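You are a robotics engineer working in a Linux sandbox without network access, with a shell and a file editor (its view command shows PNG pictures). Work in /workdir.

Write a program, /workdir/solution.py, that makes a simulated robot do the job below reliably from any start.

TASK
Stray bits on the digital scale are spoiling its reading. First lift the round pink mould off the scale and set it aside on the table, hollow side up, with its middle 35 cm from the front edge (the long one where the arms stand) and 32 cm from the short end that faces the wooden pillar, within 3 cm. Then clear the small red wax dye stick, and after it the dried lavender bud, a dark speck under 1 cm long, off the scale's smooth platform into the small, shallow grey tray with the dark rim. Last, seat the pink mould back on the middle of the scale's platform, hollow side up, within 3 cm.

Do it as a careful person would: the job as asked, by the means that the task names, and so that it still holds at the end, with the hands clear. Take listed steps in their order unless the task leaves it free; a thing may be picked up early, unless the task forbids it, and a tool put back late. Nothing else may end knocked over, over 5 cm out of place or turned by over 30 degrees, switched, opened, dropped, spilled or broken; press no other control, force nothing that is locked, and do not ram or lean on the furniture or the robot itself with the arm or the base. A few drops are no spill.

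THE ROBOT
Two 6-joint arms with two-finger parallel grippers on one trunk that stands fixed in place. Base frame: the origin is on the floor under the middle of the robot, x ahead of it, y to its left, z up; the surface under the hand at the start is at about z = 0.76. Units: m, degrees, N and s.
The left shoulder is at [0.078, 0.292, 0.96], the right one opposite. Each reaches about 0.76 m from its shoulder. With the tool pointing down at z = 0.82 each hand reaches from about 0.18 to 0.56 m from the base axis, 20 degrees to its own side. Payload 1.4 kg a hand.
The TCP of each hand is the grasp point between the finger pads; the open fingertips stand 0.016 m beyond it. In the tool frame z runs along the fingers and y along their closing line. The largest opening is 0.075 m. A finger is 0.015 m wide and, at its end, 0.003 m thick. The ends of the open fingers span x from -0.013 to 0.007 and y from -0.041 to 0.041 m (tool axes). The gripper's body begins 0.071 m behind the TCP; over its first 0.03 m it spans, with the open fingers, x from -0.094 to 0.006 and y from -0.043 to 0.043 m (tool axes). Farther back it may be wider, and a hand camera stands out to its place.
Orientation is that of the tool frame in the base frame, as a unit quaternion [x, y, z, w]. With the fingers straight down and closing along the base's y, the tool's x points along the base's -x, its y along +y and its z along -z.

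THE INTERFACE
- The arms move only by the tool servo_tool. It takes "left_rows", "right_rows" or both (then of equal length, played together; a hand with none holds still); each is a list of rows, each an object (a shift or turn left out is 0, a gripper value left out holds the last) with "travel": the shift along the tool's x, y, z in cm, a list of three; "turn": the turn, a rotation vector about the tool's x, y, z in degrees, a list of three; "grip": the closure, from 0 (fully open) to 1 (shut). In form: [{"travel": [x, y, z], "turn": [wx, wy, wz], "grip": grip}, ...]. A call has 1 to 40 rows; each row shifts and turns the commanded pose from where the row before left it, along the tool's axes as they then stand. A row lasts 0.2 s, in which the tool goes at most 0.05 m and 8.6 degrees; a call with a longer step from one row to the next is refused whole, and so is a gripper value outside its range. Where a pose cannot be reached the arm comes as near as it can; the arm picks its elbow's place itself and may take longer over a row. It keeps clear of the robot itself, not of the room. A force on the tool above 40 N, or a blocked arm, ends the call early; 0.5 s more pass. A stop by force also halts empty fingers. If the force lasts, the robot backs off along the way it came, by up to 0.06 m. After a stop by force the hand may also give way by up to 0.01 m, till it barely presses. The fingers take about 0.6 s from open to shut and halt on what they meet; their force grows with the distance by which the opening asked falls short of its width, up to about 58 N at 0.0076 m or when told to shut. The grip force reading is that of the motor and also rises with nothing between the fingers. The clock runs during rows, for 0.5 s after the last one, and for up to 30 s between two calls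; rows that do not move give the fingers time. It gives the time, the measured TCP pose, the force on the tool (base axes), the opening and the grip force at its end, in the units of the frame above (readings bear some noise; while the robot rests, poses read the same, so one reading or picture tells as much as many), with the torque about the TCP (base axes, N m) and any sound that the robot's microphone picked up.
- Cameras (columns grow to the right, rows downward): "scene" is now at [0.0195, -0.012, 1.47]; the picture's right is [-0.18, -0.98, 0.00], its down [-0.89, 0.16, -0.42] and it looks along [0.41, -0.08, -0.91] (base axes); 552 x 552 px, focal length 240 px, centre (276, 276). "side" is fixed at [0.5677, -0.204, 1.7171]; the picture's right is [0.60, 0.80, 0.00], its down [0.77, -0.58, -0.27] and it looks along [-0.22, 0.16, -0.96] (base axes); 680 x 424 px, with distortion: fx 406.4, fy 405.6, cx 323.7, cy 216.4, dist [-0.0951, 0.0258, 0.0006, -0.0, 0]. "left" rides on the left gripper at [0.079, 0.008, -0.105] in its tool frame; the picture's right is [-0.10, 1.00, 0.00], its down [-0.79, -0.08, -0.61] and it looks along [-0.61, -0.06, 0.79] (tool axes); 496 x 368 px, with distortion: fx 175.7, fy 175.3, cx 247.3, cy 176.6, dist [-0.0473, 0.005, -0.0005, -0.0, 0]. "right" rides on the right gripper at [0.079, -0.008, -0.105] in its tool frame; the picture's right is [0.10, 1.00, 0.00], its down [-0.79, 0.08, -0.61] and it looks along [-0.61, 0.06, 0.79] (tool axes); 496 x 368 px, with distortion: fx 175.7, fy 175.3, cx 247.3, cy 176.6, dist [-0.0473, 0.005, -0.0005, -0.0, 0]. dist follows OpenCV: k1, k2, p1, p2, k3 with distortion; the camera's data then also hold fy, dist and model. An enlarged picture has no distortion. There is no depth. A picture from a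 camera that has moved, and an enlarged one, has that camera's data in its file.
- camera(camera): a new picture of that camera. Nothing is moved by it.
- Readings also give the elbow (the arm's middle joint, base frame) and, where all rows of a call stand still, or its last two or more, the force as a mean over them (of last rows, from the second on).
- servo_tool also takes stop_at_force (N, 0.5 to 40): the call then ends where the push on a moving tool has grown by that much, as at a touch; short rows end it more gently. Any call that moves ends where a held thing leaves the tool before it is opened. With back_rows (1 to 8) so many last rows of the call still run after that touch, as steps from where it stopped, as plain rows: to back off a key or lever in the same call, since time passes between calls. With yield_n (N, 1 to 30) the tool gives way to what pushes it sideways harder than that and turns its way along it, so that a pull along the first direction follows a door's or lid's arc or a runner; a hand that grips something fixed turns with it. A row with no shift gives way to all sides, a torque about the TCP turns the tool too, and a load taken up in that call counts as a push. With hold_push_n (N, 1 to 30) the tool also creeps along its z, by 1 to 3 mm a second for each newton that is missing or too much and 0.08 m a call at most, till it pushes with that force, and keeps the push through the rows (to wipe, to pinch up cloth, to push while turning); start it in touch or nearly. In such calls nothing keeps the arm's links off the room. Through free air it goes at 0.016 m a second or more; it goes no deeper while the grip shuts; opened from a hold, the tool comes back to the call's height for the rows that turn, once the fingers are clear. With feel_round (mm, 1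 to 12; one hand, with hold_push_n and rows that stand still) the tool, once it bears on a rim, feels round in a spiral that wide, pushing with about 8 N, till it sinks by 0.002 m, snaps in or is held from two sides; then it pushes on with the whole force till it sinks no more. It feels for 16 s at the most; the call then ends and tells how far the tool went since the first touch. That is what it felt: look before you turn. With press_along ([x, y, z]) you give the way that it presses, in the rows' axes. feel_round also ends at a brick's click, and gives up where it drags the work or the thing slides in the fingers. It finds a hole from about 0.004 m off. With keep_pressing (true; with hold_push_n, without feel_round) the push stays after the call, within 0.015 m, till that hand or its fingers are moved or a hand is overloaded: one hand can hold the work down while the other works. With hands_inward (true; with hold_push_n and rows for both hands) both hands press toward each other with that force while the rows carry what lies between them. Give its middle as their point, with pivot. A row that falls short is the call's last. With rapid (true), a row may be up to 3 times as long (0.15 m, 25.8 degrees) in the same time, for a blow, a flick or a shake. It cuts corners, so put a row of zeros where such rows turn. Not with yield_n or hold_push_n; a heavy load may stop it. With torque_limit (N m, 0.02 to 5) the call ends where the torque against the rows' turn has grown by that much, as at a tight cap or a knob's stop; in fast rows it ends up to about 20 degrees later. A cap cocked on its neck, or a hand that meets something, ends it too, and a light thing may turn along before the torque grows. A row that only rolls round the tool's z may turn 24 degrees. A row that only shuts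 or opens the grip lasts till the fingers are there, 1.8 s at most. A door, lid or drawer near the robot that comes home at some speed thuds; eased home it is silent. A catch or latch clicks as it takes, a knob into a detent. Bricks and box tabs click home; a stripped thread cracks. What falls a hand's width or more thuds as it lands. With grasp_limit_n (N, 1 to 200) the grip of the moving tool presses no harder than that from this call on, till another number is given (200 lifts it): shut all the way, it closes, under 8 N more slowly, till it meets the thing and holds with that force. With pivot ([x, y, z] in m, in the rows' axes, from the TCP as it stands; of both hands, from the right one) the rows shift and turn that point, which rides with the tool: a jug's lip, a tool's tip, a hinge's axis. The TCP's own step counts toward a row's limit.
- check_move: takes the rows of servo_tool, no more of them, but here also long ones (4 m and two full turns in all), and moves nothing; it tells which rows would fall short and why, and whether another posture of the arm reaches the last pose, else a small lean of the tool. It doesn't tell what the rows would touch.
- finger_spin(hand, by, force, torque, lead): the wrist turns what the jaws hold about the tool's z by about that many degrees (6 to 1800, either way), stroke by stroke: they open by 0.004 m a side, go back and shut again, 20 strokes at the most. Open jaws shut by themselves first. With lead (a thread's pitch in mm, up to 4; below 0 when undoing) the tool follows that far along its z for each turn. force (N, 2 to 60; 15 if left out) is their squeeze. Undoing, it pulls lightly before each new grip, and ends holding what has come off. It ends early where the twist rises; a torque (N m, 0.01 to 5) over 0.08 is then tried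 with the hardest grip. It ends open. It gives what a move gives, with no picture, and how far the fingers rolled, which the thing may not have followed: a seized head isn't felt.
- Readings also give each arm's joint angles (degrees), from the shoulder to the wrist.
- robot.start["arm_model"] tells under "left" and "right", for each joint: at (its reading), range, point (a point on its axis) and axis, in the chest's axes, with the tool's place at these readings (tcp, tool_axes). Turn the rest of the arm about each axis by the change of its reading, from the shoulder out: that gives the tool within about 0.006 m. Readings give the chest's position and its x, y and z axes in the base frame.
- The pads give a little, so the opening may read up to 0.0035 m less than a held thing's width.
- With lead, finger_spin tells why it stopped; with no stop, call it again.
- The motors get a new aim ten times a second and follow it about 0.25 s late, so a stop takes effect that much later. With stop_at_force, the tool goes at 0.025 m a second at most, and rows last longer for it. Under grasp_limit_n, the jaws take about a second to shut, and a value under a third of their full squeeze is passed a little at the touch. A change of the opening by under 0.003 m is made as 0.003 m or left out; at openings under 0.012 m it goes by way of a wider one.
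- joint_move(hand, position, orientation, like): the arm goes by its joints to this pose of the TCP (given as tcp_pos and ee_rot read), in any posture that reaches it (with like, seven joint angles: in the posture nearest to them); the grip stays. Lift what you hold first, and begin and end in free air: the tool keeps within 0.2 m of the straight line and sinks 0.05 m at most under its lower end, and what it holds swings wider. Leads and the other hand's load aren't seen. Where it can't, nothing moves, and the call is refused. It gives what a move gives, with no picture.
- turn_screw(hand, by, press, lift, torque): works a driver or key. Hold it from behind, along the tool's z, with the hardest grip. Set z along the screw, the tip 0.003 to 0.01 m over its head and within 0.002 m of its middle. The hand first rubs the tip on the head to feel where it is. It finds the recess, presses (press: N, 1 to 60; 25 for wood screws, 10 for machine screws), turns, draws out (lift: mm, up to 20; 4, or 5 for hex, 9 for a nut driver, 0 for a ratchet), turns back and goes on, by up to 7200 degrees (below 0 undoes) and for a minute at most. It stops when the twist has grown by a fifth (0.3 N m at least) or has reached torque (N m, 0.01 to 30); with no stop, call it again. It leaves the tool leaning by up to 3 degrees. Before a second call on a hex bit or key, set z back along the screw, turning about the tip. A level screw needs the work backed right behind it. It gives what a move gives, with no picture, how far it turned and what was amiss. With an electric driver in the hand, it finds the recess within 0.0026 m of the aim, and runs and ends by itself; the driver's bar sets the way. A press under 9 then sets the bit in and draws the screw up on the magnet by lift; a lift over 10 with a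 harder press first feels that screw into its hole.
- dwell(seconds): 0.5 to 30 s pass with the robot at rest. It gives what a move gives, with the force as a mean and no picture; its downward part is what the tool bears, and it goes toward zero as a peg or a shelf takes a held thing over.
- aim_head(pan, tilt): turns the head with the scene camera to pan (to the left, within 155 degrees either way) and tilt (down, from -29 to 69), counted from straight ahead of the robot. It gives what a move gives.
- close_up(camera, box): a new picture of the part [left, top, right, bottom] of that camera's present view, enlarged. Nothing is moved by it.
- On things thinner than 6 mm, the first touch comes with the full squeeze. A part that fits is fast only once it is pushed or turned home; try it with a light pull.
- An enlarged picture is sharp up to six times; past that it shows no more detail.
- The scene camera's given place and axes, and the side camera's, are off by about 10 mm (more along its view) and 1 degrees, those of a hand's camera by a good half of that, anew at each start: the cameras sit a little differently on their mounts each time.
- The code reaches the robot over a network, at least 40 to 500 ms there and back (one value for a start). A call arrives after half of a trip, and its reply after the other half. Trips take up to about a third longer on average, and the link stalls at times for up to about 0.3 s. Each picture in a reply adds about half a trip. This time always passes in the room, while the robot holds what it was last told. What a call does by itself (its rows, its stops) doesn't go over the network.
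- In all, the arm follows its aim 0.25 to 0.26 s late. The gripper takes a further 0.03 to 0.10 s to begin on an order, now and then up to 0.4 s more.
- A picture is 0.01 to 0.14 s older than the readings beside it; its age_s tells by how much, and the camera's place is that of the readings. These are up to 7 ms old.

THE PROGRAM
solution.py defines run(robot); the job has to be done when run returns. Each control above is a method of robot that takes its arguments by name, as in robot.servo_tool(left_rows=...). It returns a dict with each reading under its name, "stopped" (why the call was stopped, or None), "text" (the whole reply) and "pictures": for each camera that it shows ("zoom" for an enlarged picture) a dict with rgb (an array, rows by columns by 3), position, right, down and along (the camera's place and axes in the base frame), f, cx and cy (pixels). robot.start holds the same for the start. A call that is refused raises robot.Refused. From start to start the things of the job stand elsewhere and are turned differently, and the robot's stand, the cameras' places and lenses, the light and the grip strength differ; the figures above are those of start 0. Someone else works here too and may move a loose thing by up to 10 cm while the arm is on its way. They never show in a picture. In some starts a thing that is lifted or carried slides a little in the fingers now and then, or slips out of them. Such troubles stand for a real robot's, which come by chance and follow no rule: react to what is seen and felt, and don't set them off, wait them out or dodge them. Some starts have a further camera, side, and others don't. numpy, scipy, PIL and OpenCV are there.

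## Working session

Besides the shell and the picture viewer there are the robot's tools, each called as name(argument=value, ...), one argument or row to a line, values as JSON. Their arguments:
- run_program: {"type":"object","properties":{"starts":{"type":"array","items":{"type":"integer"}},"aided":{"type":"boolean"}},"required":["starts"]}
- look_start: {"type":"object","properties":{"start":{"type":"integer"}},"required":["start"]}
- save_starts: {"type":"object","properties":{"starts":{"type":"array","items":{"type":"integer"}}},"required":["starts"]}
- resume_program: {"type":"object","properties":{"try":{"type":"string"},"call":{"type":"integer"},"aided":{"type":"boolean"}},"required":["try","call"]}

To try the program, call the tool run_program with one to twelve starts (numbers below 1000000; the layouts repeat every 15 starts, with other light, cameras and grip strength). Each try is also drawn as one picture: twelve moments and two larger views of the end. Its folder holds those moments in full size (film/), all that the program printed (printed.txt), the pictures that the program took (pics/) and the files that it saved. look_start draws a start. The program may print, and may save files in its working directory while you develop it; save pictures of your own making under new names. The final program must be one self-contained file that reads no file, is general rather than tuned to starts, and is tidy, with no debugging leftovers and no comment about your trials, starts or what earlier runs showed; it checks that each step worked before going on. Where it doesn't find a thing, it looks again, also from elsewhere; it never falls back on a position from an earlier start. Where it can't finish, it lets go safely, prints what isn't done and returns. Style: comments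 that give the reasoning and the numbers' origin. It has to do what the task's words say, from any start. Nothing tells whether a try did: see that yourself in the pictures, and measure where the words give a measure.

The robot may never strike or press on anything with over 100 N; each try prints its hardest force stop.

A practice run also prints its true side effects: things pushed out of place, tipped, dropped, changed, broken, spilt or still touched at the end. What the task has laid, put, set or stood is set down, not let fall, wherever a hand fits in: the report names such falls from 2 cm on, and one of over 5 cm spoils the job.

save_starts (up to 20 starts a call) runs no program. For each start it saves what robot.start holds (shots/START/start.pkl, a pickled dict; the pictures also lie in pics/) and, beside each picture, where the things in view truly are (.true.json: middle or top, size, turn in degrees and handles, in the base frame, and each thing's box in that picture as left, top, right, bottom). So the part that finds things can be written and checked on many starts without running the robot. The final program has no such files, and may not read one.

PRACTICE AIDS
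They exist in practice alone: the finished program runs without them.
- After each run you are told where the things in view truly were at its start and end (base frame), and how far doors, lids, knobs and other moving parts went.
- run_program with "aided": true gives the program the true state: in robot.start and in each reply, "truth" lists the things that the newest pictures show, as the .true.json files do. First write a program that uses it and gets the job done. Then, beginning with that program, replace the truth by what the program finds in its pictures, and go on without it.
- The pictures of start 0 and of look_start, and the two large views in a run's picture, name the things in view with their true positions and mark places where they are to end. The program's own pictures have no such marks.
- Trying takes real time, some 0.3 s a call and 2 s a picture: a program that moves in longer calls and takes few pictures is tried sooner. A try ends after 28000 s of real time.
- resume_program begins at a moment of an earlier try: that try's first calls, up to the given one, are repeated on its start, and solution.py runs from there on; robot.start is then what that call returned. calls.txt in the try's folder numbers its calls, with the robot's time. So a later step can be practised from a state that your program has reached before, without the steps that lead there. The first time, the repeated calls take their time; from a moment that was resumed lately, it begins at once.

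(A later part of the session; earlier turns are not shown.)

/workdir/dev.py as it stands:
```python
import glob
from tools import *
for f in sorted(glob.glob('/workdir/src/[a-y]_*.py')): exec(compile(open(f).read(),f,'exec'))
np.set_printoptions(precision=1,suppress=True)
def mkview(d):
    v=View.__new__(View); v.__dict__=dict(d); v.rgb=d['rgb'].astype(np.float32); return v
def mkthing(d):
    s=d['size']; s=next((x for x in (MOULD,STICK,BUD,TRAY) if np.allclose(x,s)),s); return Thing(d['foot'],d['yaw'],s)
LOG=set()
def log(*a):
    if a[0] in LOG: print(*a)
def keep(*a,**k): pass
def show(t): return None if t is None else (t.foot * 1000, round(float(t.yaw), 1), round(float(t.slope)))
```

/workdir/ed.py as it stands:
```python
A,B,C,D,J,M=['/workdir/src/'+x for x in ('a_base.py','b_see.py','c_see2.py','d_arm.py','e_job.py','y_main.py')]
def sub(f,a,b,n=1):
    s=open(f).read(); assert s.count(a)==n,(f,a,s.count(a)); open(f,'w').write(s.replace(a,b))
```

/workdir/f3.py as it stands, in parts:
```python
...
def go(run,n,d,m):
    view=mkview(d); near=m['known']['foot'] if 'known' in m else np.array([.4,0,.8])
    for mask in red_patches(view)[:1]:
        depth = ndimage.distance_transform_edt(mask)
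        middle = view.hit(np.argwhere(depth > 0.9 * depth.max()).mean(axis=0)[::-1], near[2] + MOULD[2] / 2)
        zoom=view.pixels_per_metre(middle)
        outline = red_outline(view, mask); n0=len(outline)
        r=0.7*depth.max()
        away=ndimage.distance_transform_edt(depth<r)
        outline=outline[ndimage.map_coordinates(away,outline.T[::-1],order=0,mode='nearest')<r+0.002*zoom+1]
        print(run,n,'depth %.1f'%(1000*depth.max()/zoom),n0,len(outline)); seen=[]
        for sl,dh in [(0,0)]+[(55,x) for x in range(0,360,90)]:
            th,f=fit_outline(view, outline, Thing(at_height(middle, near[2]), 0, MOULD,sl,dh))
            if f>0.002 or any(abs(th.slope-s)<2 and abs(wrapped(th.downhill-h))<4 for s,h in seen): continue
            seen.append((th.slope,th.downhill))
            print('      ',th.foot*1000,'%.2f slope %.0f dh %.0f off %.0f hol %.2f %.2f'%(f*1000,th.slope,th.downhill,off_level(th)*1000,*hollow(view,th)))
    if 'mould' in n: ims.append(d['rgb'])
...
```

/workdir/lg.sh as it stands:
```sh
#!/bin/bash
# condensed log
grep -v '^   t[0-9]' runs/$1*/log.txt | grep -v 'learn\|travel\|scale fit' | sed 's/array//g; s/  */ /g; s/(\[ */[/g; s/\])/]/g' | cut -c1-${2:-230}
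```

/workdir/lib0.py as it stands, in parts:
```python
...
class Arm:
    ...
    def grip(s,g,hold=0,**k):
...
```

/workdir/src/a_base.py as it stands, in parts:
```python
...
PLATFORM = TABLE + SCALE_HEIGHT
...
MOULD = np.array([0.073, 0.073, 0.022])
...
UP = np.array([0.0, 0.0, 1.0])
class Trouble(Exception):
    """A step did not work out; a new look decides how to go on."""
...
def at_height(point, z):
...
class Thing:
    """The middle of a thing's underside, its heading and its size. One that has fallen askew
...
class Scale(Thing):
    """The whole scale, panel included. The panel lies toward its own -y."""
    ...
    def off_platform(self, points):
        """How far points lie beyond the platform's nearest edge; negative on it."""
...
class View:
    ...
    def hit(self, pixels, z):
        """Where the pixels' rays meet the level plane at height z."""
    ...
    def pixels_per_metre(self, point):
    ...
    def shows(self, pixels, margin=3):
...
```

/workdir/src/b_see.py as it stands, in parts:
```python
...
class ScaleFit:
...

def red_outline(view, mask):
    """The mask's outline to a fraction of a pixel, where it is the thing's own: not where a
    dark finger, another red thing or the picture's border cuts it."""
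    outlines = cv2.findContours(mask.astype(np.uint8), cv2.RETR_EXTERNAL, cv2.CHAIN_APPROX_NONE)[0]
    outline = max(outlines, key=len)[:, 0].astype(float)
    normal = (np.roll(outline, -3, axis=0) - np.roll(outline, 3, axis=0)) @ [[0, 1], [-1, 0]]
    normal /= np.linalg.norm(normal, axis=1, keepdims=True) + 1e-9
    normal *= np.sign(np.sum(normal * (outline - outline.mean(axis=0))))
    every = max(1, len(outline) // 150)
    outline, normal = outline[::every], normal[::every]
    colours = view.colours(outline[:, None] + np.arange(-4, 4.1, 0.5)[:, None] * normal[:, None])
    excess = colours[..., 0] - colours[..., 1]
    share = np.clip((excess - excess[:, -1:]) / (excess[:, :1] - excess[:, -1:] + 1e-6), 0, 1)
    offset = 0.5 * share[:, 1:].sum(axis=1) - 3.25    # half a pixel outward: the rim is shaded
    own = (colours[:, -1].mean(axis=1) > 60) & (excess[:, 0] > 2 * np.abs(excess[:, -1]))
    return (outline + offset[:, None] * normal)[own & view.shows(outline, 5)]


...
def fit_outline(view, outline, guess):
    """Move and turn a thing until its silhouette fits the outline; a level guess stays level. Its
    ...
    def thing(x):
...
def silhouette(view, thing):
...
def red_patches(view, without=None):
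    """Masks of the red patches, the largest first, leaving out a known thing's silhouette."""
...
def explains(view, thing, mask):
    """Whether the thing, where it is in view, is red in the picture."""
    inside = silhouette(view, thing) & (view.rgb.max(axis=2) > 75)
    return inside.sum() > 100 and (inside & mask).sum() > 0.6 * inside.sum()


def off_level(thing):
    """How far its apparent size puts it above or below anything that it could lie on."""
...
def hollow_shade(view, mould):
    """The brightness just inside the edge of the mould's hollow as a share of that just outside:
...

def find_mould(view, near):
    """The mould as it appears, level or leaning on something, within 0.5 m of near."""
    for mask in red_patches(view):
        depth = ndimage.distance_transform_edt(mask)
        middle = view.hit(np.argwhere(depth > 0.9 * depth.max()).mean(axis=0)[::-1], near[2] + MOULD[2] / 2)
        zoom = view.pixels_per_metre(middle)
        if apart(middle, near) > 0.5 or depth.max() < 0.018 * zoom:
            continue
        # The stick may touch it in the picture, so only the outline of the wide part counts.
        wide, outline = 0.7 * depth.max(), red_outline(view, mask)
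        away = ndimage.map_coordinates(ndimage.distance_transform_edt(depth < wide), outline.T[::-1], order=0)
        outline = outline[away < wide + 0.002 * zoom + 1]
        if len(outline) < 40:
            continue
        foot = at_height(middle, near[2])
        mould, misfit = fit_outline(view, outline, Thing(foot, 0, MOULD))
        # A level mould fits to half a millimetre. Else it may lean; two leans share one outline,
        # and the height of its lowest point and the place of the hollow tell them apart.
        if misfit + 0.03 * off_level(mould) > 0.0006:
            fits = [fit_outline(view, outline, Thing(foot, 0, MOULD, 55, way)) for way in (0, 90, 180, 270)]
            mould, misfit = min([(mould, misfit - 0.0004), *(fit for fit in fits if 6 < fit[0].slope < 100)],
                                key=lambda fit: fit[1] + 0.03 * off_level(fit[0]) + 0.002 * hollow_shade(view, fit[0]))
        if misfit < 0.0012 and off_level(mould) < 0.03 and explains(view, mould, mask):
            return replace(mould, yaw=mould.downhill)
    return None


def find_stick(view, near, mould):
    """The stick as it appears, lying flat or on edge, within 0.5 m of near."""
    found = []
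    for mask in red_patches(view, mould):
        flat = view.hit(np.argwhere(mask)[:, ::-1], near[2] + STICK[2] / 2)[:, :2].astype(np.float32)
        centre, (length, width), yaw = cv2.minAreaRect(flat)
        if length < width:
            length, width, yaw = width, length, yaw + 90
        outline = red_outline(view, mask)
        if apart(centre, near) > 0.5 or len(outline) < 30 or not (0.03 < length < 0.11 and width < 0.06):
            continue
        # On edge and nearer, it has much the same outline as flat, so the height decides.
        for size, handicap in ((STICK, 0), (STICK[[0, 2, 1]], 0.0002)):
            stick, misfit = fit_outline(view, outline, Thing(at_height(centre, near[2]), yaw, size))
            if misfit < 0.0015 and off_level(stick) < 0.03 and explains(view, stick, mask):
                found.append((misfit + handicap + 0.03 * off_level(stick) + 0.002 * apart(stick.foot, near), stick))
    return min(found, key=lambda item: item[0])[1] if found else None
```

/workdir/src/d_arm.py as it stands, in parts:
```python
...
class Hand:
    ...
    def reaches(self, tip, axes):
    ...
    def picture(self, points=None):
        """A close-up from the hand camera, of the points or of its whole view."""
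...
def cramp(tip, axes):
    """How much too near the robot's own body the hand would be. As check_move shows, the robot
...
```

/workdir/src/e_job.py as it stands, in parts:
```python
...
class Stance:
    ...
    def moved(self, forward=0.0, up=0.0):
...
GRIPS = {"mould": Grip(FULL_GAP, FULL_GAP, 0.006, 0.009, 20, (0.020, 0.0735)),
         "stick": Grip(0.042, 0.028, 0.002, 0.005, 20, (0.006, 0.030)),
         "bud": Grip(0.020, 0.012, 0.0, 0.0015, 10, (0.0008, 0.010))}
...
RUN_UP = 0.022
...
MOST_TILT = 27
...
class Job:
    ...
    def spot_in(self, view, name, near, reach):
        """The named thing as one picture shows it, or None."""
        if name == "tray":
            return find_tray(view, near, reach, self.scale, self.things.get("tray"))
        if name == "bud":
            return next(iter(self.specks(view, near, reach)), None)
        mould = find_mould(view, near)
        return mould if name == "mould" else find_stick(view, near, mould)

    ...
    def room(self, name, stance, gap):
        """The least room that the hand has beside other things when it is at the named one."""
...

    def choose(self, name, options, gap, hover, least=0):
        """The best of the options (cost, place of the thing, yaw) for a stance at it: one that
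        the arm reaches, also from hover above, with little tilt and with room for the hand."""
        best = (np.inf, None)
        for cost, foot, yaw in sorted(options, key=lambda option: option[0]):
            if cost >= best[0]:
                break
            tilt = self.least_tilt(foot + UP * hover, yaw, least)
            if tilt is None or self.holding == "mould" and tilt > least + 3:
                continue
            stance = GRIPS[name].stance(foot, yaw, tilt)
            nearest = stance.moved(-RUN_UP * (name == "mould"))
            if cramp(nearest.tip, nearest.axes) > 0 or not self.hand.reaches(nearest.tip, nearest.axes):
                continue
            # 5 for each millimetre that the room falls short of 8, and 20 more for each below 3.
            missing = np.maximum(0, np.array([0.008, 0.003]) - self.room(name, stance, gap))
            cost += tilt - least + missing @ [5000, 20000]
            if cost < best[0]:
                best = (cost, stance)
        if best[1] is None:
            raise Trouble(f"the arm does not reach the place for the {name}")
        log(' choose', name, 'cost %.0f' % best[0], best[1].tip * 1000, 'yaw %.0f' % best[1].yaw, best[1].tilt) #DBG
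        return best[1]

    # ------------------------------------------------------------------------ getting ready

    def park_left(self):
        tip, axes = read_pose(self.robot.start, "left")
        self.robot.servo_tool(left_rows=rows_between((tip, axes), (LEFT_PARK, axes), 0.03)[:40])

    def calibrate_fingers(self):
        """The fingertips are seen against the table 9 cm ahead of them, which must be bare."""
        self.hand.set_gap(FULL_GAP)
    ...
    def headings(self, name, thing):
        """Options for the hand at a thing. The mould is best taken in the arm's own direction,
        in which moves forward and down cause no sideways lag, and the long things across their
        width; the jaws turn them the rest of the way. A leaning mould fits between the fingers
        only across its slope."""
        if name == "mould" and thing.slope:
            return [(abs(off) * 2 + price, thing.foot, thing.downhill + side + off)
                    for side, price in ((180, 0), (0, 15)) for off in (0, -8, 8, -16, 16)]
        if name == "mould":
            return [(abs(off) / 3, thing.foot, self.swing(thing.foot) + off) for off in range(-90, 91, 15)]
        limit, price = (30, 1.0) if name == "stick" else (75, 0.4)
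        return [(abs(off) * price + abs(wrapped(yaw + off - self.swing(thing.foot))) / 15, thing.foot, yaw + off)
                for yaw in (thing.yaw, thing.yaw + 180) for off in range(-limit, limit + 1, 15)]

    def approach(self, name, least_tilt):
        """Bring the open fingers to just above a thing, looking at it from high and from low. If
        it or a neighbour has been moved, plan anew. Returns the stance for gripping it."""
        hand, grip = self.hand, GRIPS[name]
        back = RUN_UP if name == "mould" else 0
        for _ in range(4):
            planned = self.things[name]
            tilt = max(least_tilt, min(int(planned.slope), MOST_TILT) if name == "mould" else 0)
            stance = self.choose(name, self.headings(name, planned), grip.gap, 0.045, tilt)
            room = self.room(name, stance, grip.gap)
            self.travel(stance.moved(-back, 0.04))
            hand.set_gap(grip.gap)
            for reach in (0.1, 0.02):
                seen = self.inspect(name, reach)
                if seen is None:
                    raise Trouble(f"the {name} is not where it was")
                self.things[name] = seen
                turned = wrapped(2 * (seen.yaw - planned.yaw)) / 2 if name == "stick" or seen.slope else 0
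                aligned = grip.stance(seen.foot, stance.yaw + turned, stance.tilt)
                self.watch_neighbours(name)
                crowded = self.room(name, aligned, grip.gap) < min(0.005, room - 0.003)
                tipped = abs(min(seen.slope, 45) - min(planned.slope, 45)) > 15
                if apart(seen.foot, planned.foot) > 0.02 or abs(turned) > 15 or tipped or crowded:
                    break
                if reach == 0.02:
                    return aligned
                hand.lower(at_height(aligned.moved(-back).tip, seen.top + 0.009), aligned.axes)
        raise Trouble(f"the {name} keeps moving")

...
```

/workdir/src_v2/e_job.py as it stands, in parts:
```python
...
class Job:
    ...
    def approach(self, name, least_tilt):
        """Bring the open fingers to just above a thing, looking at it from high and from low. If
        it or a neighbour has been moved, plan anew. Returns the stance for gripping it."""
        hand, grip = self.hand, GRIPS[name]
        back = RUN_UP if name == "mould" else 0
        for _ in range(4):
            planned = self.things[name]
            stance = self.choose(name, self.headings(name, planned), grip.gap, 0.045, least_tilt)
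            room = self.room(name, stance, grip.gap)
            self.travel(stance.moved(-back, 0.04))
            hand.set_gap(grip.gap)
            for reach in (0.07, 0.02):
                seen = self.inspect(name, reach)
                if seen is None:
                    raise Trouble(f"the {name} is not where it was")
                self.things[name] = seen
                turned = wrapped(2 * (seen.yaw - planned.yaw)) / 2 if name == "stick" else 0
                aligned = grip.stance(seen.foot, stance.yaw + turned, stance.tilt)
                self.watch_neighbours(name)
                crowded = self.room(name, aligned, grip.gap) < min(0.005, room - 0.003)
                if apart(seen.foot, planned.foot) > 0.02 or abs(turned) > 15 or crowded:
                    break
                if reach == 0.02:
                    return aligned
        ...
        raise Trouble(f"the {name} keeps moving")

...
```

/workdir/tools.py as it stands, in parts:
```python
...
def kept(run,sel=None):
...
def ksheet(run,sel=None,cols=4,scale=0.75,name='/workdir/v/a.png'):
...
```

```bash
cd /workdir && cat tools.py | head -70; ls runs/018_start1 | head -40
```

```text
import pickle, json, numpy as np, cv2
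def load(s): return pickle.load(open(f'/workdir/shots/{s}/start.pkl','rb'))
def truth(s):
    out={}
    for c in ['scene','side','left','right']:
        try: t=json.load(open(f'/workdir/shots/{s}/pics/000_{c}.true.json'))
        except: continue
        for th in t['things']:
            k=th['name']+('_top' if 'top' in th else '')
            th=dict(th); th.pop('box',None)
            out.setdefault(k,[])
            if th not in out[k]: out[k].append(th)
    return out
def sheet(ims,cols,name,scale=1):
    h=max(i.shape[0] for i in ims); w=max(i.shape[1] for i in ims)
    rows=(len(ims)+cols-1)//cols
    S=np.zeros((rows*h,cols*w,3),np.uint8)
    for k,i in enumerate(ims):
        if i.ndim==2: i=np.dstack([i]*3)
        S[k//cols*h:k//cols*h+i.shape[0],k%cols*w:k%cols*w+i.shape[1]]=i
    if scale!=1: S=cv2.resize(S,None,fx=scale,fy=scale,interpolation=cv2.INTER_AREA if scale<1 else cv2.INTER_CUBIC)
    cv2.imwrite(name,S[:,:,::-1])
import glob,os
def rd(f): return cv2.imread(f)[:,:,::-1].copy()
def pic(f):
    d=json.load(open(f[:-4]+'.json')); d={k:(np.array(v) if isinstance(v,list) else v) for k,v in d.items()}; d['rgb']=rd(f); return d
def runsheet(run,name,cols=3,sel=None,scale=1):
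    fs=[f for f in sorted(glob.glob(f'/workdir/runs/{run}/pics/*.png')) if not os.path.basename(f).startswith('000')]
    if sel is not None: fs=[fs[i] for i in sel] if not isinstance(sel,slice) else fs[sel]
    ims=[]
    for f in fs:
        i=rd(f); cv2.putText(i,os.path.basename(f)[:-4],(4,16),0,0.55,(255,255,0),2); ims.append(i)
    sheet(ims,cols,name,scale)
def data(run): return pickle.load(open(f'/workdir/runs/{run}/data.pkl','rb'))
def projn(p,X):
    d=np.asarray(X)-p['position']; z=d@p['along']
    return np.stack([p['cx']+p['f']*(d@p['right'])/z,p['cy']+p['f']*(d@p['down'])/z],-1)
def ortho(p,o,eu,ev,nu,nv):
    U,V=np.meshgrid(np.arange(nu),np.arange(nv))
    X=np.asarray(o)+U[...,None]*np.asarray(eu)+V[...,None]*np.asarray(ev)
    uv=projn(p,X).astype(np.float32)
    return cv2.remap(p['rgb'],uv[...,0],uv[...,1],cv2.INTER_CUBIC)
def kept(run,sel=None):
    out=[]
    for f in sorted(glob.glob(f'/workdir/runs/{run}/k[0-9]*.pkl')):
        n=os.path.basename(f)[1:-4]
        if sel is None or any(x in n for x in sel): out.append((n,)+pickle.load(open(f,'rb'))[1:])
    return out
def ksheet(run,sel=None,cols=4,scale=0.75,name='/workdir/v/a.png'):
    ims=[]
    for n,d,m in kept(run,sel):
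        i=d['rgb'].copy()
        if i.shape[0]>400: i=cv2.resize(i,(369,369),interpolation=cv2.INTER_AREA)
        cv2.putText(i,n,(4,18),0,0.65,(255,255,0),2); ims.append(i)
    sheet(ims,cols,name,scale)
calls.txt
film
film.png
k001_wide.pkl
k002_close.pkl
k003_calib.pkl
k004_calib.pkl
k005_calib.pkl
k006_mould.pkl
k007_around.pkl
k008_mould.pkl
k009_around.pkl
k010_mould.pkl
k011_wide.pkl
k012_close.pkl
k013_mould.pkl
k014_mould.pkl
k015_wide.pkl
k016_close.pkl
k017_mould.pkl
k018_mould.pkl
k019_mould.pkl
k020_wide.pkl
k021_close.pkl
k022_mould.pkl
k023_mould.pkl
k024_wide.pkl
k025_close.pkl
k026_mould.pkl
k027_mould.pkl
k028_wide.pkl
k029_close.pkl
k030_mould.pkl
k031_mould.pkl
k032_mould.pkl
k033_wide.pkl
k034_close.pkl
k035_mould.pkl
k036_mould.pkl
k037_mould.pkl
```

```bash
cd /workdir && ./lg.sh 018_start9 260 | sed -n '70,90p'; grep -n "" runs/018_start9/log.txt | sed -n '/seat the mould/,$p' | sed -n '22,62p' | cut -c1-190; python -c "
from tools import *
ksheet('018_start1',['011','012','013','014','017','018','019'],4,0.75)"
```

```text
 inspect mould ([568.3, -143. , 758.2], 0.0) was ([564.8, -144.4, 760. ], 0.0)
 choose mould cost 0 [437.6 43.9 807. ] yaw 42 21
 route [ 120. -192.1] [-107.6 -197.1] [-135.6 -46.8] [-3.2 -2.9]
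 set down True [ 5.8 7.6 11.2]
SURVEY {'tray': ([445.7, -301.9, 760. ], -10.0), 'mould': ([455.5, 58.6, 801. ], 0.0), 'stick': ([456.8, -296.6, 763. ], 167.8), 'bud': ([409.2, -314.9, 763. ], 168.6)} marks 1
 choose mould cost 21 [437.6 43.9 807. ] yaw 42 21
 choose mould cost 3 [452.7 56.1 807. ] yaw 42 24
 inspect mould ([452.3, 61.9, 801.5], 0.0) was ([455.5, 58.6, 801. ], 0.0)
 inspect mould ([451.1, 61. , 801.6], 0.0) was ([452.5, 62.2, 801. ], 0.0)
 inspect mould ([453.5, 63.3, 800.2], 0.0) was ([451.6, 61.4, 801. ], 0.0)
 choose mould cost 0 [438. 44.3 807. ] yaw 42 24
 set down True [-0. -0.2 0.7]
SURVEY {'tray': ([445.9, -301.1, 760. ], -10.3), 'mould': ([443.2, 44.6, 801. ], 0.0), 'stick': ([456.8, -296.6, 763. ], 167.8), 'bud': ([409.1, -315. , 763. ], 169.1)} marks 1
== see that stick and bud have stayed in the tray
248:   t255 n1 tip [ 541.8 -150.9  762.8] yaw 17 tilt 20.8 roll 0.0 lag [0.9 3.5 3.3] el 68 Fz -0.8 gap 74.5 0.1 
249:   t256 n1 tip [ 548.5 -148.2  767.4] yaw 17 tilt 21.2 roll 0.1 lag [1.8 4.4 5.1] el 65 Fz -0.3 gap 74.5 0.0 
250:   t256 n1 tip [ 554.6 -146.8  765.7] yaw 17 tilt 21.1 roll 0.0 lag [2.1 4.3 3.9] el 62 Fz 1.2 gap 74.5 0.0 
251:   t257 n1 tip [ 560.7 -145.5  765.7] yaw 17 tilt 21.2 roll 0.1 lag [2.5 4.  3.9] el 59 Fz 0.1 gap 74.5 0.1 
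252:   t258 n1 tip [ 560.9 -145.3  766.2] yaw 17 tilt 21.0 roll 0.0 lag [2.6 4.2 4.4] el 58 Fz 0.6 gap 71.3 19.7 
253: choose mould cost 0 [437.6  43.9 807. ] yaw 42 21
254: route [ 120.  -192.1] [-107.6 -197.1] [-135.6  -46.8] [-3.2 -2.9]
255: travel [ 560.9 -145.3  786.2] [437.6  43.9 827.2] yaw 42 tilt 21 top 827
256:   t260 n3 tip [ 552.2 -148.5  771.2] yaw 17 tilt 18.8 roll -0.1 lag [ -6.    0.9 -13.6] el 57 Fz -1.9 gap 71.3 19.7 
257:   t261 n2 tip [ 552.9 -147.5  787.6] yaw 17 tilt 18.7 roll -0.2 lag [ -5.4   1.9 -15.1] el 54 Fz -2.6 gap 71.3 19.3 
258:   t268 n28 tip [434.8  45.9 829.8] yaw 43 tilt 21.3 roll 0.4 lag [-2.8  2.1  2.6] el 56 Fz -0.8 gap 64.8 17.0 
259:   t269 n2 tip [436.8  45.6 821.3] yaw 43 tilt 21.5 roll 0.4 lag [-2.5  3.   5.4] el 57 Fz 0.2 gap 64.8 17.5 
260:   t270 n1 tip [437.1  46.3 819.5] yaw 43 tilt 21.6 roll 0.4 lag [-2.6  4.8 10.7] el 57 Fz 0.9 gap 64.8 17.3 
261:   t270 n1 tip [437.3  46.4 819.5] yaw 43 tilt 21.6 roll 0.5 lag [-2.4  4.9 16.8] el 57 Fz 4.1 gap 64.8 16.9 
262:   t271 n1 tip [437.8  46.6 818.6] yaw 43 tilt 21.8 roll 0.4 lag [-1.9  5.1 22.1] el 57 Fz 7.4 gap 65.1 17.5 
263:   t272 n1 tip [438.   46.9 818.1] yaw 43 tilt 21.9 roll 0.4 lag [-1.7  5.3 27.3] el 57 Fz 8.9 gap 64.8 16.8 
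264:   t273 n1 tip [442.2  50.7 817. ] yaw 43 tilt 23.2 roll 0.6 lag [ 2.4  9.2 31.6] el 58 Fz 8.9 gap 64.8 16.8 
265:   t274 n1 tip [442.9  51.5 816.5] yaw 43 tilt 23.4 roll 0.5 lag [ 3.2 10.  36.1] el 58 Fz 10.4 gap 65.1 17.3 
266:   t275 n4 tip [443.4  51.4 818.4] yaw 43 tilt 23.6 roll 0.6 lag [3.6 9.9 7.4] el 58 Fz -0.7 gap 65.1 17.4 
267: set down True [ 5.8  7.6 11.2]
268:   t276 n1 tip [440.8  48.6 817.3] yaw 43 tilt 22.6 roll 0.4 lag [1.  7.1 6.2] el 58 Fz -0.2 gap 75.1 0.1 
269:   t277 n3 tip [420.6  29.9 823.3] yaw 43 tilt 20.5 roll 0.5 lag [-2.9  3.2 -3. ] el 66 Fz -0.2 gap 75.1 0.0 
270:   t278 n2 tip [419.   27.7 832.6] yaw 43 tilt 20.0 roll 0.4 lag [ -4.5   1.  -10.6] el 65 Fz -3.5 gap 75.1 0.0 
271:   t279 n1 tip [420.1  29.1 842. ] yaw 43 tilt 20.2 roll 0.3 lag [-3.3  2.3 -8.8] el 63 Fz -1.3 gap 75.1 0.1 
272: travel [420.1  29.1 858. ] [ 205. -450.  915.] yaw -30 tilt 0 top 915
273:   t280 n2 tip [421.3  29.5 861.2] yaw 43 tilt 20.1 roll 0.4 lag [-2.3  2.6 -8.6] el 59 Fz -3.6 gap 75.1 0.1 
274:   t287 n30 tip [ 210.3 -450.7  909.1] yaw -30 tilt -0.4 roll 0.6 lag [ 5.3 -0.7 -5.8] el 119 Fz -0.5 gap 75.1 0.0 
275:SURVEY {'tray': (array([ 445.7, -301.9,  760. ]), -10.0), 'mould': (array([455.5,  58.6, 801. ]), 0.0), 'stick': (array([ 456.8, -296.6,  763. ]), 167.8), 'bud': (array([ 409.2, -314.9, 
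276: choose mould cost 21 [437.6  43.9 807. ] yaw 42 21
277: choose mould cost 3 [452.7  56.1 807. ] yaw 42 24
278: travel [ 210.3 -450.7  909.1] [436.4  41.3 858. ] yaw 42 tilt 24 top 909
279:   t300 n30 tip [437.5  42.8 865. ] yaw 43 tilt 24.9 roll 0.6 lag [1.  1.5 7. ] el 60 Fz -2.5 gap 75.1 0.0 
280:   t301 n1 tip [437.5  42.8 864.9] yaw 43 tilt 24.9 roll 0.6 lag [1.  1.5 6.9] el 60 Fz -0.6 gap 75.1 0.1 
281:  inspect mould (array([452.3,  61.9, 801.5]), 0.0) was (array([455.5,  58.6, 801. ]), 0.0)
282:  learn [-0.  -0.  -0.5] [0. 0. 0.] -> error [ -9.7 -23.6  -3.7] [-1.2 -0.3  3.6]
283:   t302 n2 tip [436.2  44.7 855. ] yaw 42 tilt 25.0 roll 0.6 lag [ 2.2  2.1 12.1] el 61 Fz 2.2 gap 75.1 0.0 
284:   t303 n2 tip [434.5  45.2 842.7] yaw 43 tilt 25.0 roll 0.6 lag [ 2.2  2.6 11.3] el 64 Fz 2.5 gap 75.1 0.1 
285:   t304 n1 tip [432.9  43.8 833.9] yaw 42 tilt 24.0 roll 0.2 lag [1.3 1.4 7.8] el 64 Fz 1.1 gap 75.1 0.1 
286:   t305 n1 tip [432.9  44.  831.3] yaw 42 tilt 23.9 roll 0.2 lag [0.9 0.9 8.2] el 64 Fz -0.1 gap 75.1 0.1 
287:  inspect mould (array([451.1,  61. , 801.6]), 0.0) was (array([452.5,  62.2, 801. ]), 0.0)
288:  learn [-0.  -0.  -0.6] [0. 0. 0.] -> error [ -9.8 -23.8  -3.7] [-1.1 -0.2  3.6]
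```

View /workdir/v/a.png

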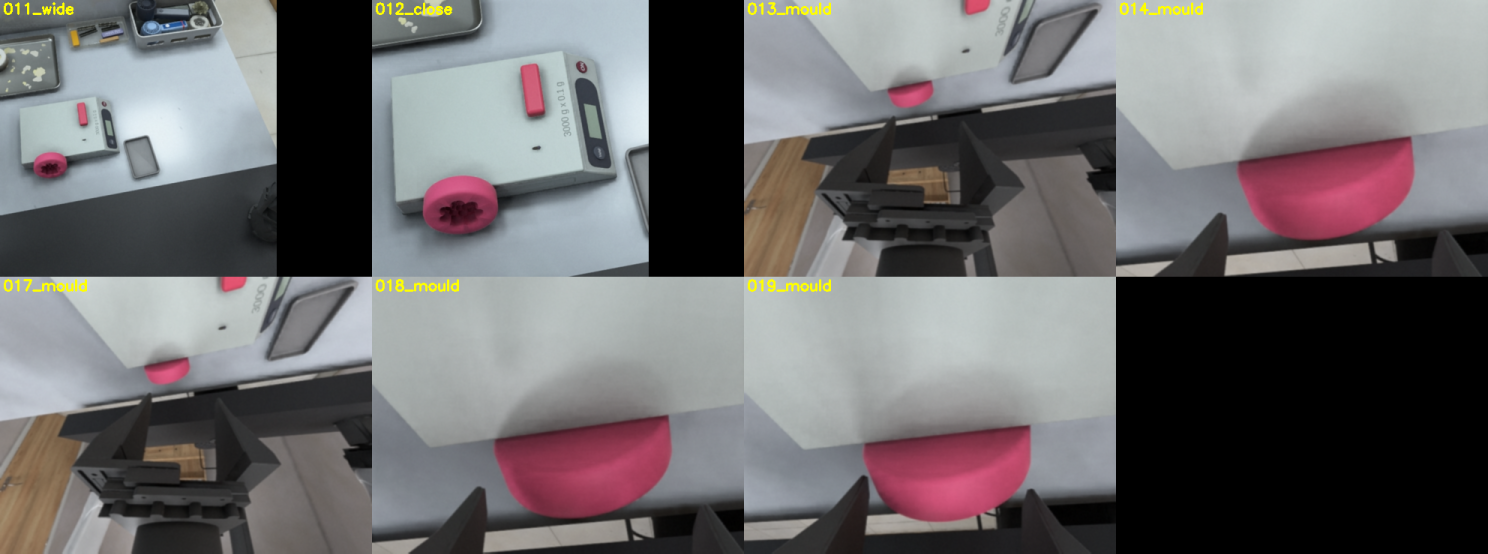

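```bash
cd /workdir && grep -n "^scale" runs/018_start1/log.txt | head -2; cat > f4.py <<'E'
from dev import *
import sys
scale=Scale(np.array([0.338,0.069,0.801]),0.5)
import re
l=[l for l in open('runs/018_start1/log.txt') if l.startswith('scale ')][0]
v=list(map(float,re.findall(r'-?\d+\.?\d*',l))); scale=Scale(np.array(v[1:4])/1000,v[4])
for n,d,m in kept('018_start1',['mould'])[3:12]:
    view=mkview(d); near=m['known']['foot']
    mask=red_patches(view)[0]
    o=red_outline(view,mask); off=scale.off_platform(view.hit(o,PLATFORM))
    print(n,len(o),np.percentile(off*1000,[0,10,20,30,50]))
    o=o[np.abs(off)>0.005]
    depth = ndimage.distance_transform_edt(mask)
    foot = at_height(view.hit(np.argwhere(depth > 0.9 * depth.max()).mean(axis=0)[::-1], near[2] + MOULD[2] / 2),near[2])
    print('   depth',depth.max()/view.pixels_per_metre(foot))
    for way in (0,90,180,270):
        t,mis=fit_outline(view,o,Thing(foot,0,MOULD,55,way))
        ins=silhouette(view,t)&(view.rgb.max(axis=2)>75)
        print('   ',t.foot*1000,'slope %.0f down %.0f mis %.2f off %.1f shade %.2f expl %.2f'%(t.slope,t.downhill,mis*1000,off_level(t)*1000,hollow_shade(view,t),(ins&mask).sum()/ins.sum()))
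E
python f4.py
```

```text
2:scale 145 [338.   70.1 793.3] 0.5104154335768019
10:scale fit 131 [1.7 0.7 1.6 0.5 1.  0.3]
013_mould 140 [ 5.   5.4  5.6  5.8 19.6]
   depth 0.01982756403982962
    [244.5 106.1 775.3] slope 56 down -13 mis 10.63 off 7.4 shade 0.93 expl 0.47
    [245.7  98.9 800.4] slope 36 down -172 mis 2.18 off 17.7 shade 1.10 expl 0.86
    [247.8  99.7 795.7] slope 56 down 180 mis 1.27 off 9.9 shade 1.05 expl 0.87
    [245.3  98.8 799.9] slope 36 down -172 mis 2.19 off 18.1 shade 1.10 expl 0.85
014_mould 158 [4.9 5.  5.1 5.1 8. ]
   depth 0.022143512928839166
    [246.6 101.7 791.9] slope 136 down 1 mis 0.54 off 7.8 shade 0.99 expl 0.98
    [250.3 101.5 795.2] slope 44 down -179 mis 1.95 off 12.7 shade 1.04 expl 0.95
    [250.2 101.5 795.2] slope 44 down -179 mis 1.94 off 12.6 shade 1.04 expl 0.94
    [247.1 101.  800.8] slope 31 down -178 mis 3.24 off 15.3 shade 1.04 expl 0.91
017_mould 140 [ 5.3  5.5  5.7  5.9 20.3]
   depth 0.019433571096643776
    [242.6 107.3 774.1] slope 56 down -13 mis 10.33 off 8.6 shade 0.93 expl 0.48
    [245.2  99.3 799.9] slope 36 down -172 mis 2.26 off 18.1 shade 1.10 expl 0.85
    [247.3 100.1 795.3] slope 57 down -180 mis 1.36 off 9.5 shade 1.04 expl 0.88
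    [244.4  99.4 799.1] slope 36 down -171 mis 2.26 off 19.0 shade 1.10 expl 0.86
018_mould 153 [5.8 6.  6.1 6.2 6.9]
   depth 0.02232488494584291
    [246.3 102.  792.6] slope 136 down 1 mis 0.48 off 8.7 shade 0.99 expl 0.98
    [249.9 101.8 795.8] slope 43 down -179 mis 1.29 off 13.4 shade 1.04 expl 0.95
    [249.9 101.8 795.8] slope 43 down -179 mis 1.29 off 13.4 shade 1.04 expl 0.95
    [249.9 101.8 795.8] slope 43 down -179 mis 1.29 off 13.4 shade 1.04 expl 0.95
019_mould 175 [ 6.5  6.7  6.8  7.  19.4]
   depth 0.025122163205031352
    [239.8 102.3 793.9] slope 128 down 1 mis 1.79 off 7.6 shade 1.02 expl 0.96
    [242.  100.8 804.9] slope 19 down -165 mis 4.60 off 6.0 shade 1.20 expl 0.90
    [246.2 102.1 797.2] slope 49 down 180 mis 2.57 off 13.4 shade 1.08 expl 0.92
    [243.2 101.2 805.6] slope 20 down -166 mis 4.61 off 5.4 shade 1.19 expl 0.90
022_mould 140 [ 5.2  5.5  5.6  5.9 20.7]
   depth 0.01940799832711545
    [242.9 101.3 791.6] slope 122 down -0 mis 0.91 off 3.8 shade 0.98 expl 0.90
    [244.5  99.6 799.4] slope 36 down -172 mis 2.35 off 18.4 shade 1.10 expl 0.85
    [246.9 100.2 795. ] slope 57 down 180 mis 1.36 off 9.2 shade 1.04 expl 0.88
    [244.5  99.5 799.4] slope 36 down -172 mis 2.34 off 18.4 shade 1.10 expl 0.86
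023_mould 158 [5.  5.2 5.3 5.4 8.6]
   depth 0.022012742864800188
    [246.7 101.5 792. ] slope 136 down 1 mis 0.51 off 7.9 shade 1.00 expl 0.98
    [249.9 101.3 794.9] slope 44 down -179 mis 1.63 off 12.4 shade 1.04 expl 0.95
    [250.  101.2 795. ] slope 44 down -179 mis 1.59 off 12.5 shade 1.04 expl 0.95
    [246.4 100.6 800. ] slope 32 down -175 mis 3.17 off 16.4 shade 1.03 expl 0.92
026_mould 140 [ 5.4  5.8  5.9  6.1 21. ]
   depth 0.019412126857600628
    [244.7 105.6 775.9] slope 56 down -13 mis 10.94 off 6.9 shade 0.92 expl 0.47
    [243.8  99.  798.8] slope 36 down -171 mis 2.22 off 18.9 shade 1.10 expl 0.85
    [246.7  99.7 795. ] slope 56 down 180 mis 1.40 off 9.2 shade 1.05 expl 0.88
    [243.8  99.1 798.8] slope 36 down -172 mis 2.33 off 18.9 shade 1.10 expl 0.85
027_mould 155 [5.1 5.2 5.3 5.4 7.2]
   depth 0.02208048107979507
    [246.2 101.5 791.5] slope 136 down 1 mis 0.48 off 7.5 shade 1.00 expl 0.98
    [249.4 101.3 794.5] slope 44 down -179 mis 1.45 off 12.0 shade 1.04 expl 0.95
    [249.4 101.3 794.5] slope 44 down -179 mis 1.43 off 12.0 shade 1.04 expl 0.95
    [249.4 101.3 794.5] slope 44 down -179 mis 1.43 off 12.0 shade 1.04 expl 0.95
```

```bash
cd /workdir && sed -i 's/np.abs(off)>0.005/np.abs(off)>0.010/' f4.py && python f4.py | head -36
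```

```text
013_mould 140 [ 5.   5.4  5.6  5.8 19.6]
   depth 0.01982756403982962
    [316.1  82.  833.7] slope 66 down 50 mis 0.80 off 8.5 shade 0.97 expl 0.18
    [245.  101.5 787.4] slope 21 down -143 mis 0.35 off 13.9 shade 1.07 expl 0.61
    [251.5 100.7 788.2] slope 75 down -180 mis 0.22 off 0.5 shade 1.06 expl 0.64
    [244.8 101.5 787.4] slope 21 down -144 mis 0.33 off 13.8 shade 1.07 expl 0.62
014_mould 158 [4.9 5.  5.1 5.1 8. ]
   depth 0.022143512928839166
    [244.6 102.9 786.4] slope 72 down -10 mis 0.69 off 1.2 shade 0.98 expl 0.57
    [240.4 102.6 787.3] slope 12 down -93 mis 0.28 off 17.9 shade 1.08 expl 0.67
    [252.  101.9 788. ] slope 77 down -180 mis 0.21 off 0.3 shade 1.09 expl 0.65
    [240.4 102.6 787.3] slope 12 down -93 mis 0.28 off 17.9 shade 1.09 expl 0.67
017_mould 140 [ 5.3  5.5  5.7  5.9 20.3]
   depth 0.019433571096643776
    [318.6  81.7 836.2] slope 67 down 52 mis 0.76 off 10.9 shade 0.99 expl 0.17
    [245.3 101.8 787.6] slope 20 down -144 mis 0.38 off 14.2 shade 1.07 expl 0.61
    [251.1 101.1 788.1] slope 75 down -180 mis 0.20 off 0.4 shade 1.06 expl 0.64
    [245.1 101.8 787.5] slope 21 down -144 mis 0.37 off 14.1 shade 1.07 expl 0.61
018_mould 153 [5.8 6.  6.1 6.2 6.9]
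   depth 0.02232488494584291
    [244.3 103.2 786.8] slope 71 down -9 mis 0.69 off 0.8 shade 0.98 expl 0.57
    [240.5 102.9 787.8] slope 12 down -83 mis 0.33 off 18.4 shade 1.09 expl 0.66
    [252.1 102.2 788.6] slope 78 down -180 mis 0.21 off 0.8 shade 1.10 expl 0.63
    [240.6 102.9 787.8] slope 12 down -83 mis 0.33 off 18.5 shade 1.09 expl 0.66
019_mould 175 [ 6.5  6.7  6.8  7.  19.4]
   depth 0.025122163205031352
    [249.  102.9 786.1] slope 70 down -0 mis 1.05 off 1.5 shade 0.91 expl 0.52
    [240.4 103.  790.4] slope 13 down -58 mis 0.44 off 17.3 shade 1.10 expl 0.66
    [251.8 102.3 788.6] slope 77 down 180 mis 0.23 off 0.8 shade 1.06 expl 0.63
    [240.4 103.  790.5] slope 13 down -58 mis 0.43 off 17.2 shade 1.10 expl 0.66
022_mould 140 [ 5.2  5.5  5.6  5.9 20.7]
   depth 0.01940799832711545
    [263.6  98.4 790.3] slope 54 down -7 mis 2.14 off 5.0 shade 0.89 expl 0.37
    [245.1 101.9 787.4] slope 20 down -142 mis 0.35 off 14.3 shade 1.07 expl 0.61
    [251.3 101.2 788. ] slope 76 down 180 mis 0.21 off 0.3 shade 1.05 expl 0.64
    [245.2 101.9 787.4] slope 20 down -142 mis 0.35 off 14.3 shade 1.07 expl 0.61
```

```bash
cd /workdir && python - <<'E'
from ed import *
sub(B,'''def red_outline(view, mask):
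    """The mask's outline to a fraction of a pixel, where it is the thing's own: not where a
    dark finger, another red thing or the picture's border cuts it."""''','''def red_outline(view, mask, scale):
    """The mask's outline to a fraction of a pixel, where it is the thing's own: not where a
    dark finger, another red thing, the platform's edge or the picture's border cuts it."""''')
sub(B,'''    return (outline + offset[:, None] * normal)[own & view.shows(outline, 5)]
''','''    beyond = scale.off_platform(view.hit(outline, PLATFORM))
    if beyond.min() > -0.01:
        own &= beyond > 0.01
    return (outline + offset[:, None] * normal)[own & view.shows(outline, 5)]
''')
sub(B,'''    """Whether the thing, where it is in view, is red in the picture."""
    inside = silhouette(view, thing) & (view.rgb.max(axis=2) > 75)
    return inside.sum() > 100 and (inside & mask).sum() > 0.6 * inside.sum()''','''    """Whether at least half of the thing is red in the picture, where no finger hides it."""
    inside = silhouette(view, thing) & (view.rgb.max(axis=2) > 75)
    return inside.sum() > 100 and (inside & mask).sum() > 0.5 * inside.sum()''')
sub(B,'def find_mould(view, near):','def find_mould(view, near, scale):')
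sub(B,'depth.max() < 0.018 * zoom','depth.max() < 0.016 * zoom')
sub(B,'wide, outline = 0.7 * depth.max(), red_outline(view, mask)','wide, outline = 0.7 * depth.max(), red_outline(view, mask, scale)')
sub(B,'def find_stick(view, near, mould):','def find_stick(view, near, scale, mould):')
sub(B,'        outline = red_outline(view, mask)\n','        outline = red_outline(view, mask, scale)\n')
sub(J,'''        mould = find_mould(view, near)
        return mould if name == "mould" else find_stick(view, near, mould)''','''        mould = find_mould(view, near, self.scale)
        return mould if name == "mould" else find_stick(view, near, self.scale, mould)''')
s=open(J).read()
a=s.index('    def choose('); b=s.index('    # ------------------------------------------------------------------------ getting ready')
s=s[:a]+'''    def choose(self, name, options, gap, hover, least=0):
        """The best of the options for a stance at a thing: one that the arm reaches, also from
        hover above, with little more than the least tilt and with room for the hand. An option
        holds a cost, the thing's place, a heading and perhaps a least tilt of its own."""
        def feasible(stance):
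            nearest = stance.moved(-RUN_UP * (name == "mould")).tip
            return (cramp(nearest, stance.axes) < 0 and self.hand.reaches(at_height(foot, foot[2] + hover), stance.axes)
                    and self.hand.reaches(nearest, stance.axes))

        best = (np.inf, None)
        for cost, foot, yaw, *own in sorted(options, key=lambda option: option[0]):
            if cost >= best[0]:
                break
            first = max([least, *own])
            tilts = range(first, first + 4 if self.holding == "mould" else 45, 3)
            stance = next(filter(feasible, (GRIPS[name].stance(foot, yaw, tilt) for tilt in tilts)), None)
            if stance is None:
                continue
            # 5 for each millimetre that the room falls short of 8, and 20 more for each below 3.
            missing = np.maximum(0, np.array([0.008, 0.003]) - self.room(name, stance, gap))
            cost += stance.tilt - first + missing @ [5000, 20000]
            if cost < best[0]:
                best = (cost, stance)
        if best[1] is None:
            raise Trouble(f"the arm does not reach the place for the {name}")
        log(' choose', name, 'cost %.0f' % best[0], best[1].tip * 1000, 'yaw %.0f' % best[1].yaw, best[1].tilt) #DBG
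        return best[1]

'''+s[b:]
open(J,'w').write(s)
sub(J,'self.hand.reaches(at_height(foot, foot[2] + hover), stance.axes)','self.hand.reaches(foot + UP * hover, stance.axes)')
sub(J,'''            return [(abs(off) * 2 + price, thing.foot, thing.downhill + side + off)
                    for side, price in ((180, 0), (0, 15)) for off in (0, -8, 8, -16, 16)]''','''            return [(abs(off) * 2 + price, thing.foot, thing.downhill + side + off, tilt)
                    for side, price, tilt in ((180, 0, min(int(thing.slope), MOST_TILT)), (0, 15, 0))
                    for off in (0, -8, 8, -16, 16)]''')
sub(J,'''            tilt = max(least_tilt, min(int(planned.slope), MOST_TILT) if name == "mould" else 0)
            stance = self.choose(name, self.headings(name, planned), grip.gap, 0.045, tilt)''','''            stance = self.choose(name, self.headings(name, planned), grip.gap, 0.045, least_tilt)''')
E
cat f2.py | head -40; cat f3.py | head -30
```

```text
from dev import *
import time,sys
from multiprocessing import Pool
def hollow(view,mould):
    ring = np.array([[np.cos(a), np.sin(a), 0] for a in np.radians(np.arange(0, 360, 10))])
    circles = mould.world(UP * MOULD[2] + np.array([0.006, 0.011, 0.016, 0.027,0.031])[:, None, None] * ring)
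    red = view.colours(view.project(circles))[..., 0]
    return np.percentile(red[:3],70)/np.percentile(red[3:],15), np.percentile(red[:3], 30)/np.median(red[3:])
def go(a):
    run,n,d,m=a
    view=mkview(d); near=m['known']['foot'] if 'known' in m else np.array([.4,0,.8])
    for mask in red_patches(view)[:1]:
        depth = ndimage.distance_transform_edt(mask)
        middle = view.hit(np.argwhere(depth > 0.9 * depth.max()).mean(axis=0)[::-1], near[2] + MOULD[2] / 2)
        zoom=view.pixels_per_metre(middle)
        outline = red_outline(view, mask); n0=len(outline)
        if depth.max() < 0.016*zoom: return (run,n,None)
        r=0.7*depth.max()
        away=ndimage.distance_transform_edt(depth<r)
        outline=outline[ndimage.map_coordinates(away,outline.T[::-1],order=0,mode='nearest')<r+0.002*zoom+1]
        t=time.time()
        lv,mf=fit_outline(view, outline, Thing(at_height(middle, near[2]), 0, MOULD))
        fits=[]
        for dh in range(0,360,90):
            th,f=fit_outline(view, outline, Thing(at_height(middle, near[2]), 0, MOULD,35,dh))
            fits.append((f*1000,th.slope,th.downhill,off_level(th)*1000,*hollow(view,th)))
        return (run,n,(n0,len(outline),mf*1000,off_level(lv)*1000,*hollow(view,lv)),sorted(fits))
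    return (run,n,None)
jobs=[(os.path.basename(r),*k) for r in sorted(glob.glob('runs/01[1-4]_*')) for k in kept(os.path.basename(r),['wide','mould'])]
cv2.setNumThreads(1)
with Pool(8) as p: res=p.map(go,jobs)
pickle.dump(res,open('f2.pkl','wb')); print(len(res))
from dev import *
import time,sys
def hollow(view,mould):
    ring = np.array([[np.cos(a), np.sin(a), 0] for a in np.radians(np.arange(0, 360, 10))])
    circles = mould.world(UP * MOULD[2] + np.array([0.016, 0.0175, 0.019, 0.0225,0.024,0.0255])[:, None, None] * ring)
    red = view.colours(view.project(circles))[..., 0]
    return red[:3].mean()/red[3:].mean(), hollow_shade(view,mould)
ims=[]
def go(run,n,d,m):
    view=mkview(d); near=m['known']['foot'] if 'known' in m else np.array([.4,0,.8])
    for mask in red_patches(view)[:1]:
        depth = ndimage.distance_transform_edt(mask)
        middle = view.hit(np.argwhere(depth > 0.9 * depth.max()).mean(axis=0)[::-1], near[2] + MOULD[2] / 2)
        zoom=view.pixels_per_metre(middle)
        outline = red_outline(view, mask); n0=len(outline)
        r=0.7*depth.max()
        away=ndimage.distance_transform_edt(depth<r)
        outline=outline[ndimage.map_coordinates(away,outline.T[::-1],order=0,mode='nearest')<r+0.002*zoom+1]
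        print(run,n,'depth %.1f'%(1000*depth.max()/zoom),n0,len(outline)); seen=[]
        for sl,dh in [(0,0)]+[(55,x) for x in range(0,360,90)]:
            th,f=fit_outline(view, outline, Thing(at_height(middle, near[2]), 0, MOULD,sl,dh))
            if f>0.002 or any(abs(th.slope-s)<2 and abs(wrapped(th.downhill-h))<4 for s,h in seen): continue
            seen.append((th.slope,th.downhill))
            print('      ',th.foot*1000,'%.2f slope %.0f dh %.0f off %.0f hol %.2f %.2f'%(f*1000,th.slope,th.downhill,off_level(th)*1000,*hollow(view,th)))
    if 'mould' in n: ims.append(d['rgb'])
for r in ['015_start0','015_start2','015_start4','015_start7','015_start10','013_start6']:
    go(r,*kept(r,['wide'])[1])
    for k in kept(r,['mould'])[4:8]: go(r,*k)
go('',*kept('015_start12',['wide'])[5])
sheet(ims,4,'v/a.png',0.7)
```

```bash
cd /workdir && nproc; ls runs/018_start0 | grep -v '^k0'; cat > reg.py <<'E'
from dev import *
import re,sys
from multiprocessing import Pool
def scale_of(run):
    l=[l for l in open(f'runs/{run}/log.txt') if re.match(r'scale \d',l)][0]
    v=list(map(float,re.findall(r'-?\d+\.?\d*(?:e-?\d+)?',l))); return Scale(np.array(v[1:4])/1000,v[4])
def go(a):
    run,n,d,m=a; scale=scale_of(run); view=mkview(d)
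    near=m['known']['foot'] if 'known' in m else scale.middle
    far=Scale(np.array([5.,5,0]),0)
    out=[]
    for sc in (far,scale):
        mould=find_mould(view,near,sc); stick=find_stick(view,near,sc,mould) if 'mould' not in n else None
        out.append((mould if 'stick' not in n and 'around' not in n else None,stick))
    return run,n,[[None if t is None else np.r_[t.foot*1000,t.slope] for t in o] for o in out]
if __name__=='__main__':
    jobs=[(os.path.basename(r),*k) for p in sys.argv[1:] for r in sorted(glob.glob('runs/'+p)) for k in kept(os.path.basename(r),['wide','mould','stick','around'])]
    cv2.setNumThreads(1)
    with Pool(8) as p: res=p.map(go,jobs)
    print(len(res))
    for run,n,(a,b) in res:
        for nm,x,y in zip(('mould','stick'),a,b):
            if (x is None)!=(y is None) or x is not None and np.abs(x-y).max()>1: print(run,n,nm,x,y)
E
time python reg.py '014*' '016*' '018*' | cut -c1-150 | head -70
```

```text
2
calls.txt
film
film.png
log.txt
pics
printed.txt
solution.py
490
016_start0 011_wide mould [313.6 146.5 794.   86.8] [313.9 146.3 795.3  84.9]
016_start0 019_wide mould [313.8 146.6 793.5  86.7] [314.2 146.4 794.8  84.6]
016_start0 027_wide mould [313.5 146.5 794.3  86.7] [313.9 146.3 795.3  84.7]
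018_start1 013_mould mould [244.4 100.1 792.3  57.3] [250.5 100.8 787.7  74.7]
018_start1 014_mould mould None [251.1 102.  787.8  75.7]
018_start1 017_mould mould [244.6 100.4 792.7  57.4] [250.5 101.2 787.8  74.8]
018_start1 018_mould mould [244.9 101.8 791.3  43.8] [250.7 102.3 788.3  75.9]
018_start1 019_mould mould None [250.2 102.4 788.3  75.8]
018_start1 022_mould mould [244.8 100.5 792.8  57.2] [250.8 101.2 787.7  75.4]
018_start1 023_mould mould None [250.9 101.8 787.7  75.9]
018_start1 026_mould mould [243.8 100.3 792.1  57. ] [250.6 100.8 787.7  75.2]
018_start1 027_mould mould None [250.4 101.8 787.4  75.7]
018_start1 030_mould mould [244.2 100.2 792.4  57.2] [250.6 100.8 787.8  74.9]
018_start1 031_mould mould None [251.  102.2 787.7  76. ]
018_start1 032_mould mould None [250.2 102.3 788.   75.8]
018_start1 035_mould mould [244.7 100.3 792.9  57. ] [250.6 101.1 787.8  75.1]
018_start1 036_mould mould None [251.  101.8 787.7  75.7]
018_start1 037_mould mould None [249.7 102.7 787.9  75.8]
018_start1 040_mould mould [243.9 100.4 792.   56.9] [250.3 101.  787.4  74.8]
018_start1 041_mould mould None [250.7 102.  787.6  75.5]
real	4m15.568s
user	7m52.554s
sys	0m4.481s
```

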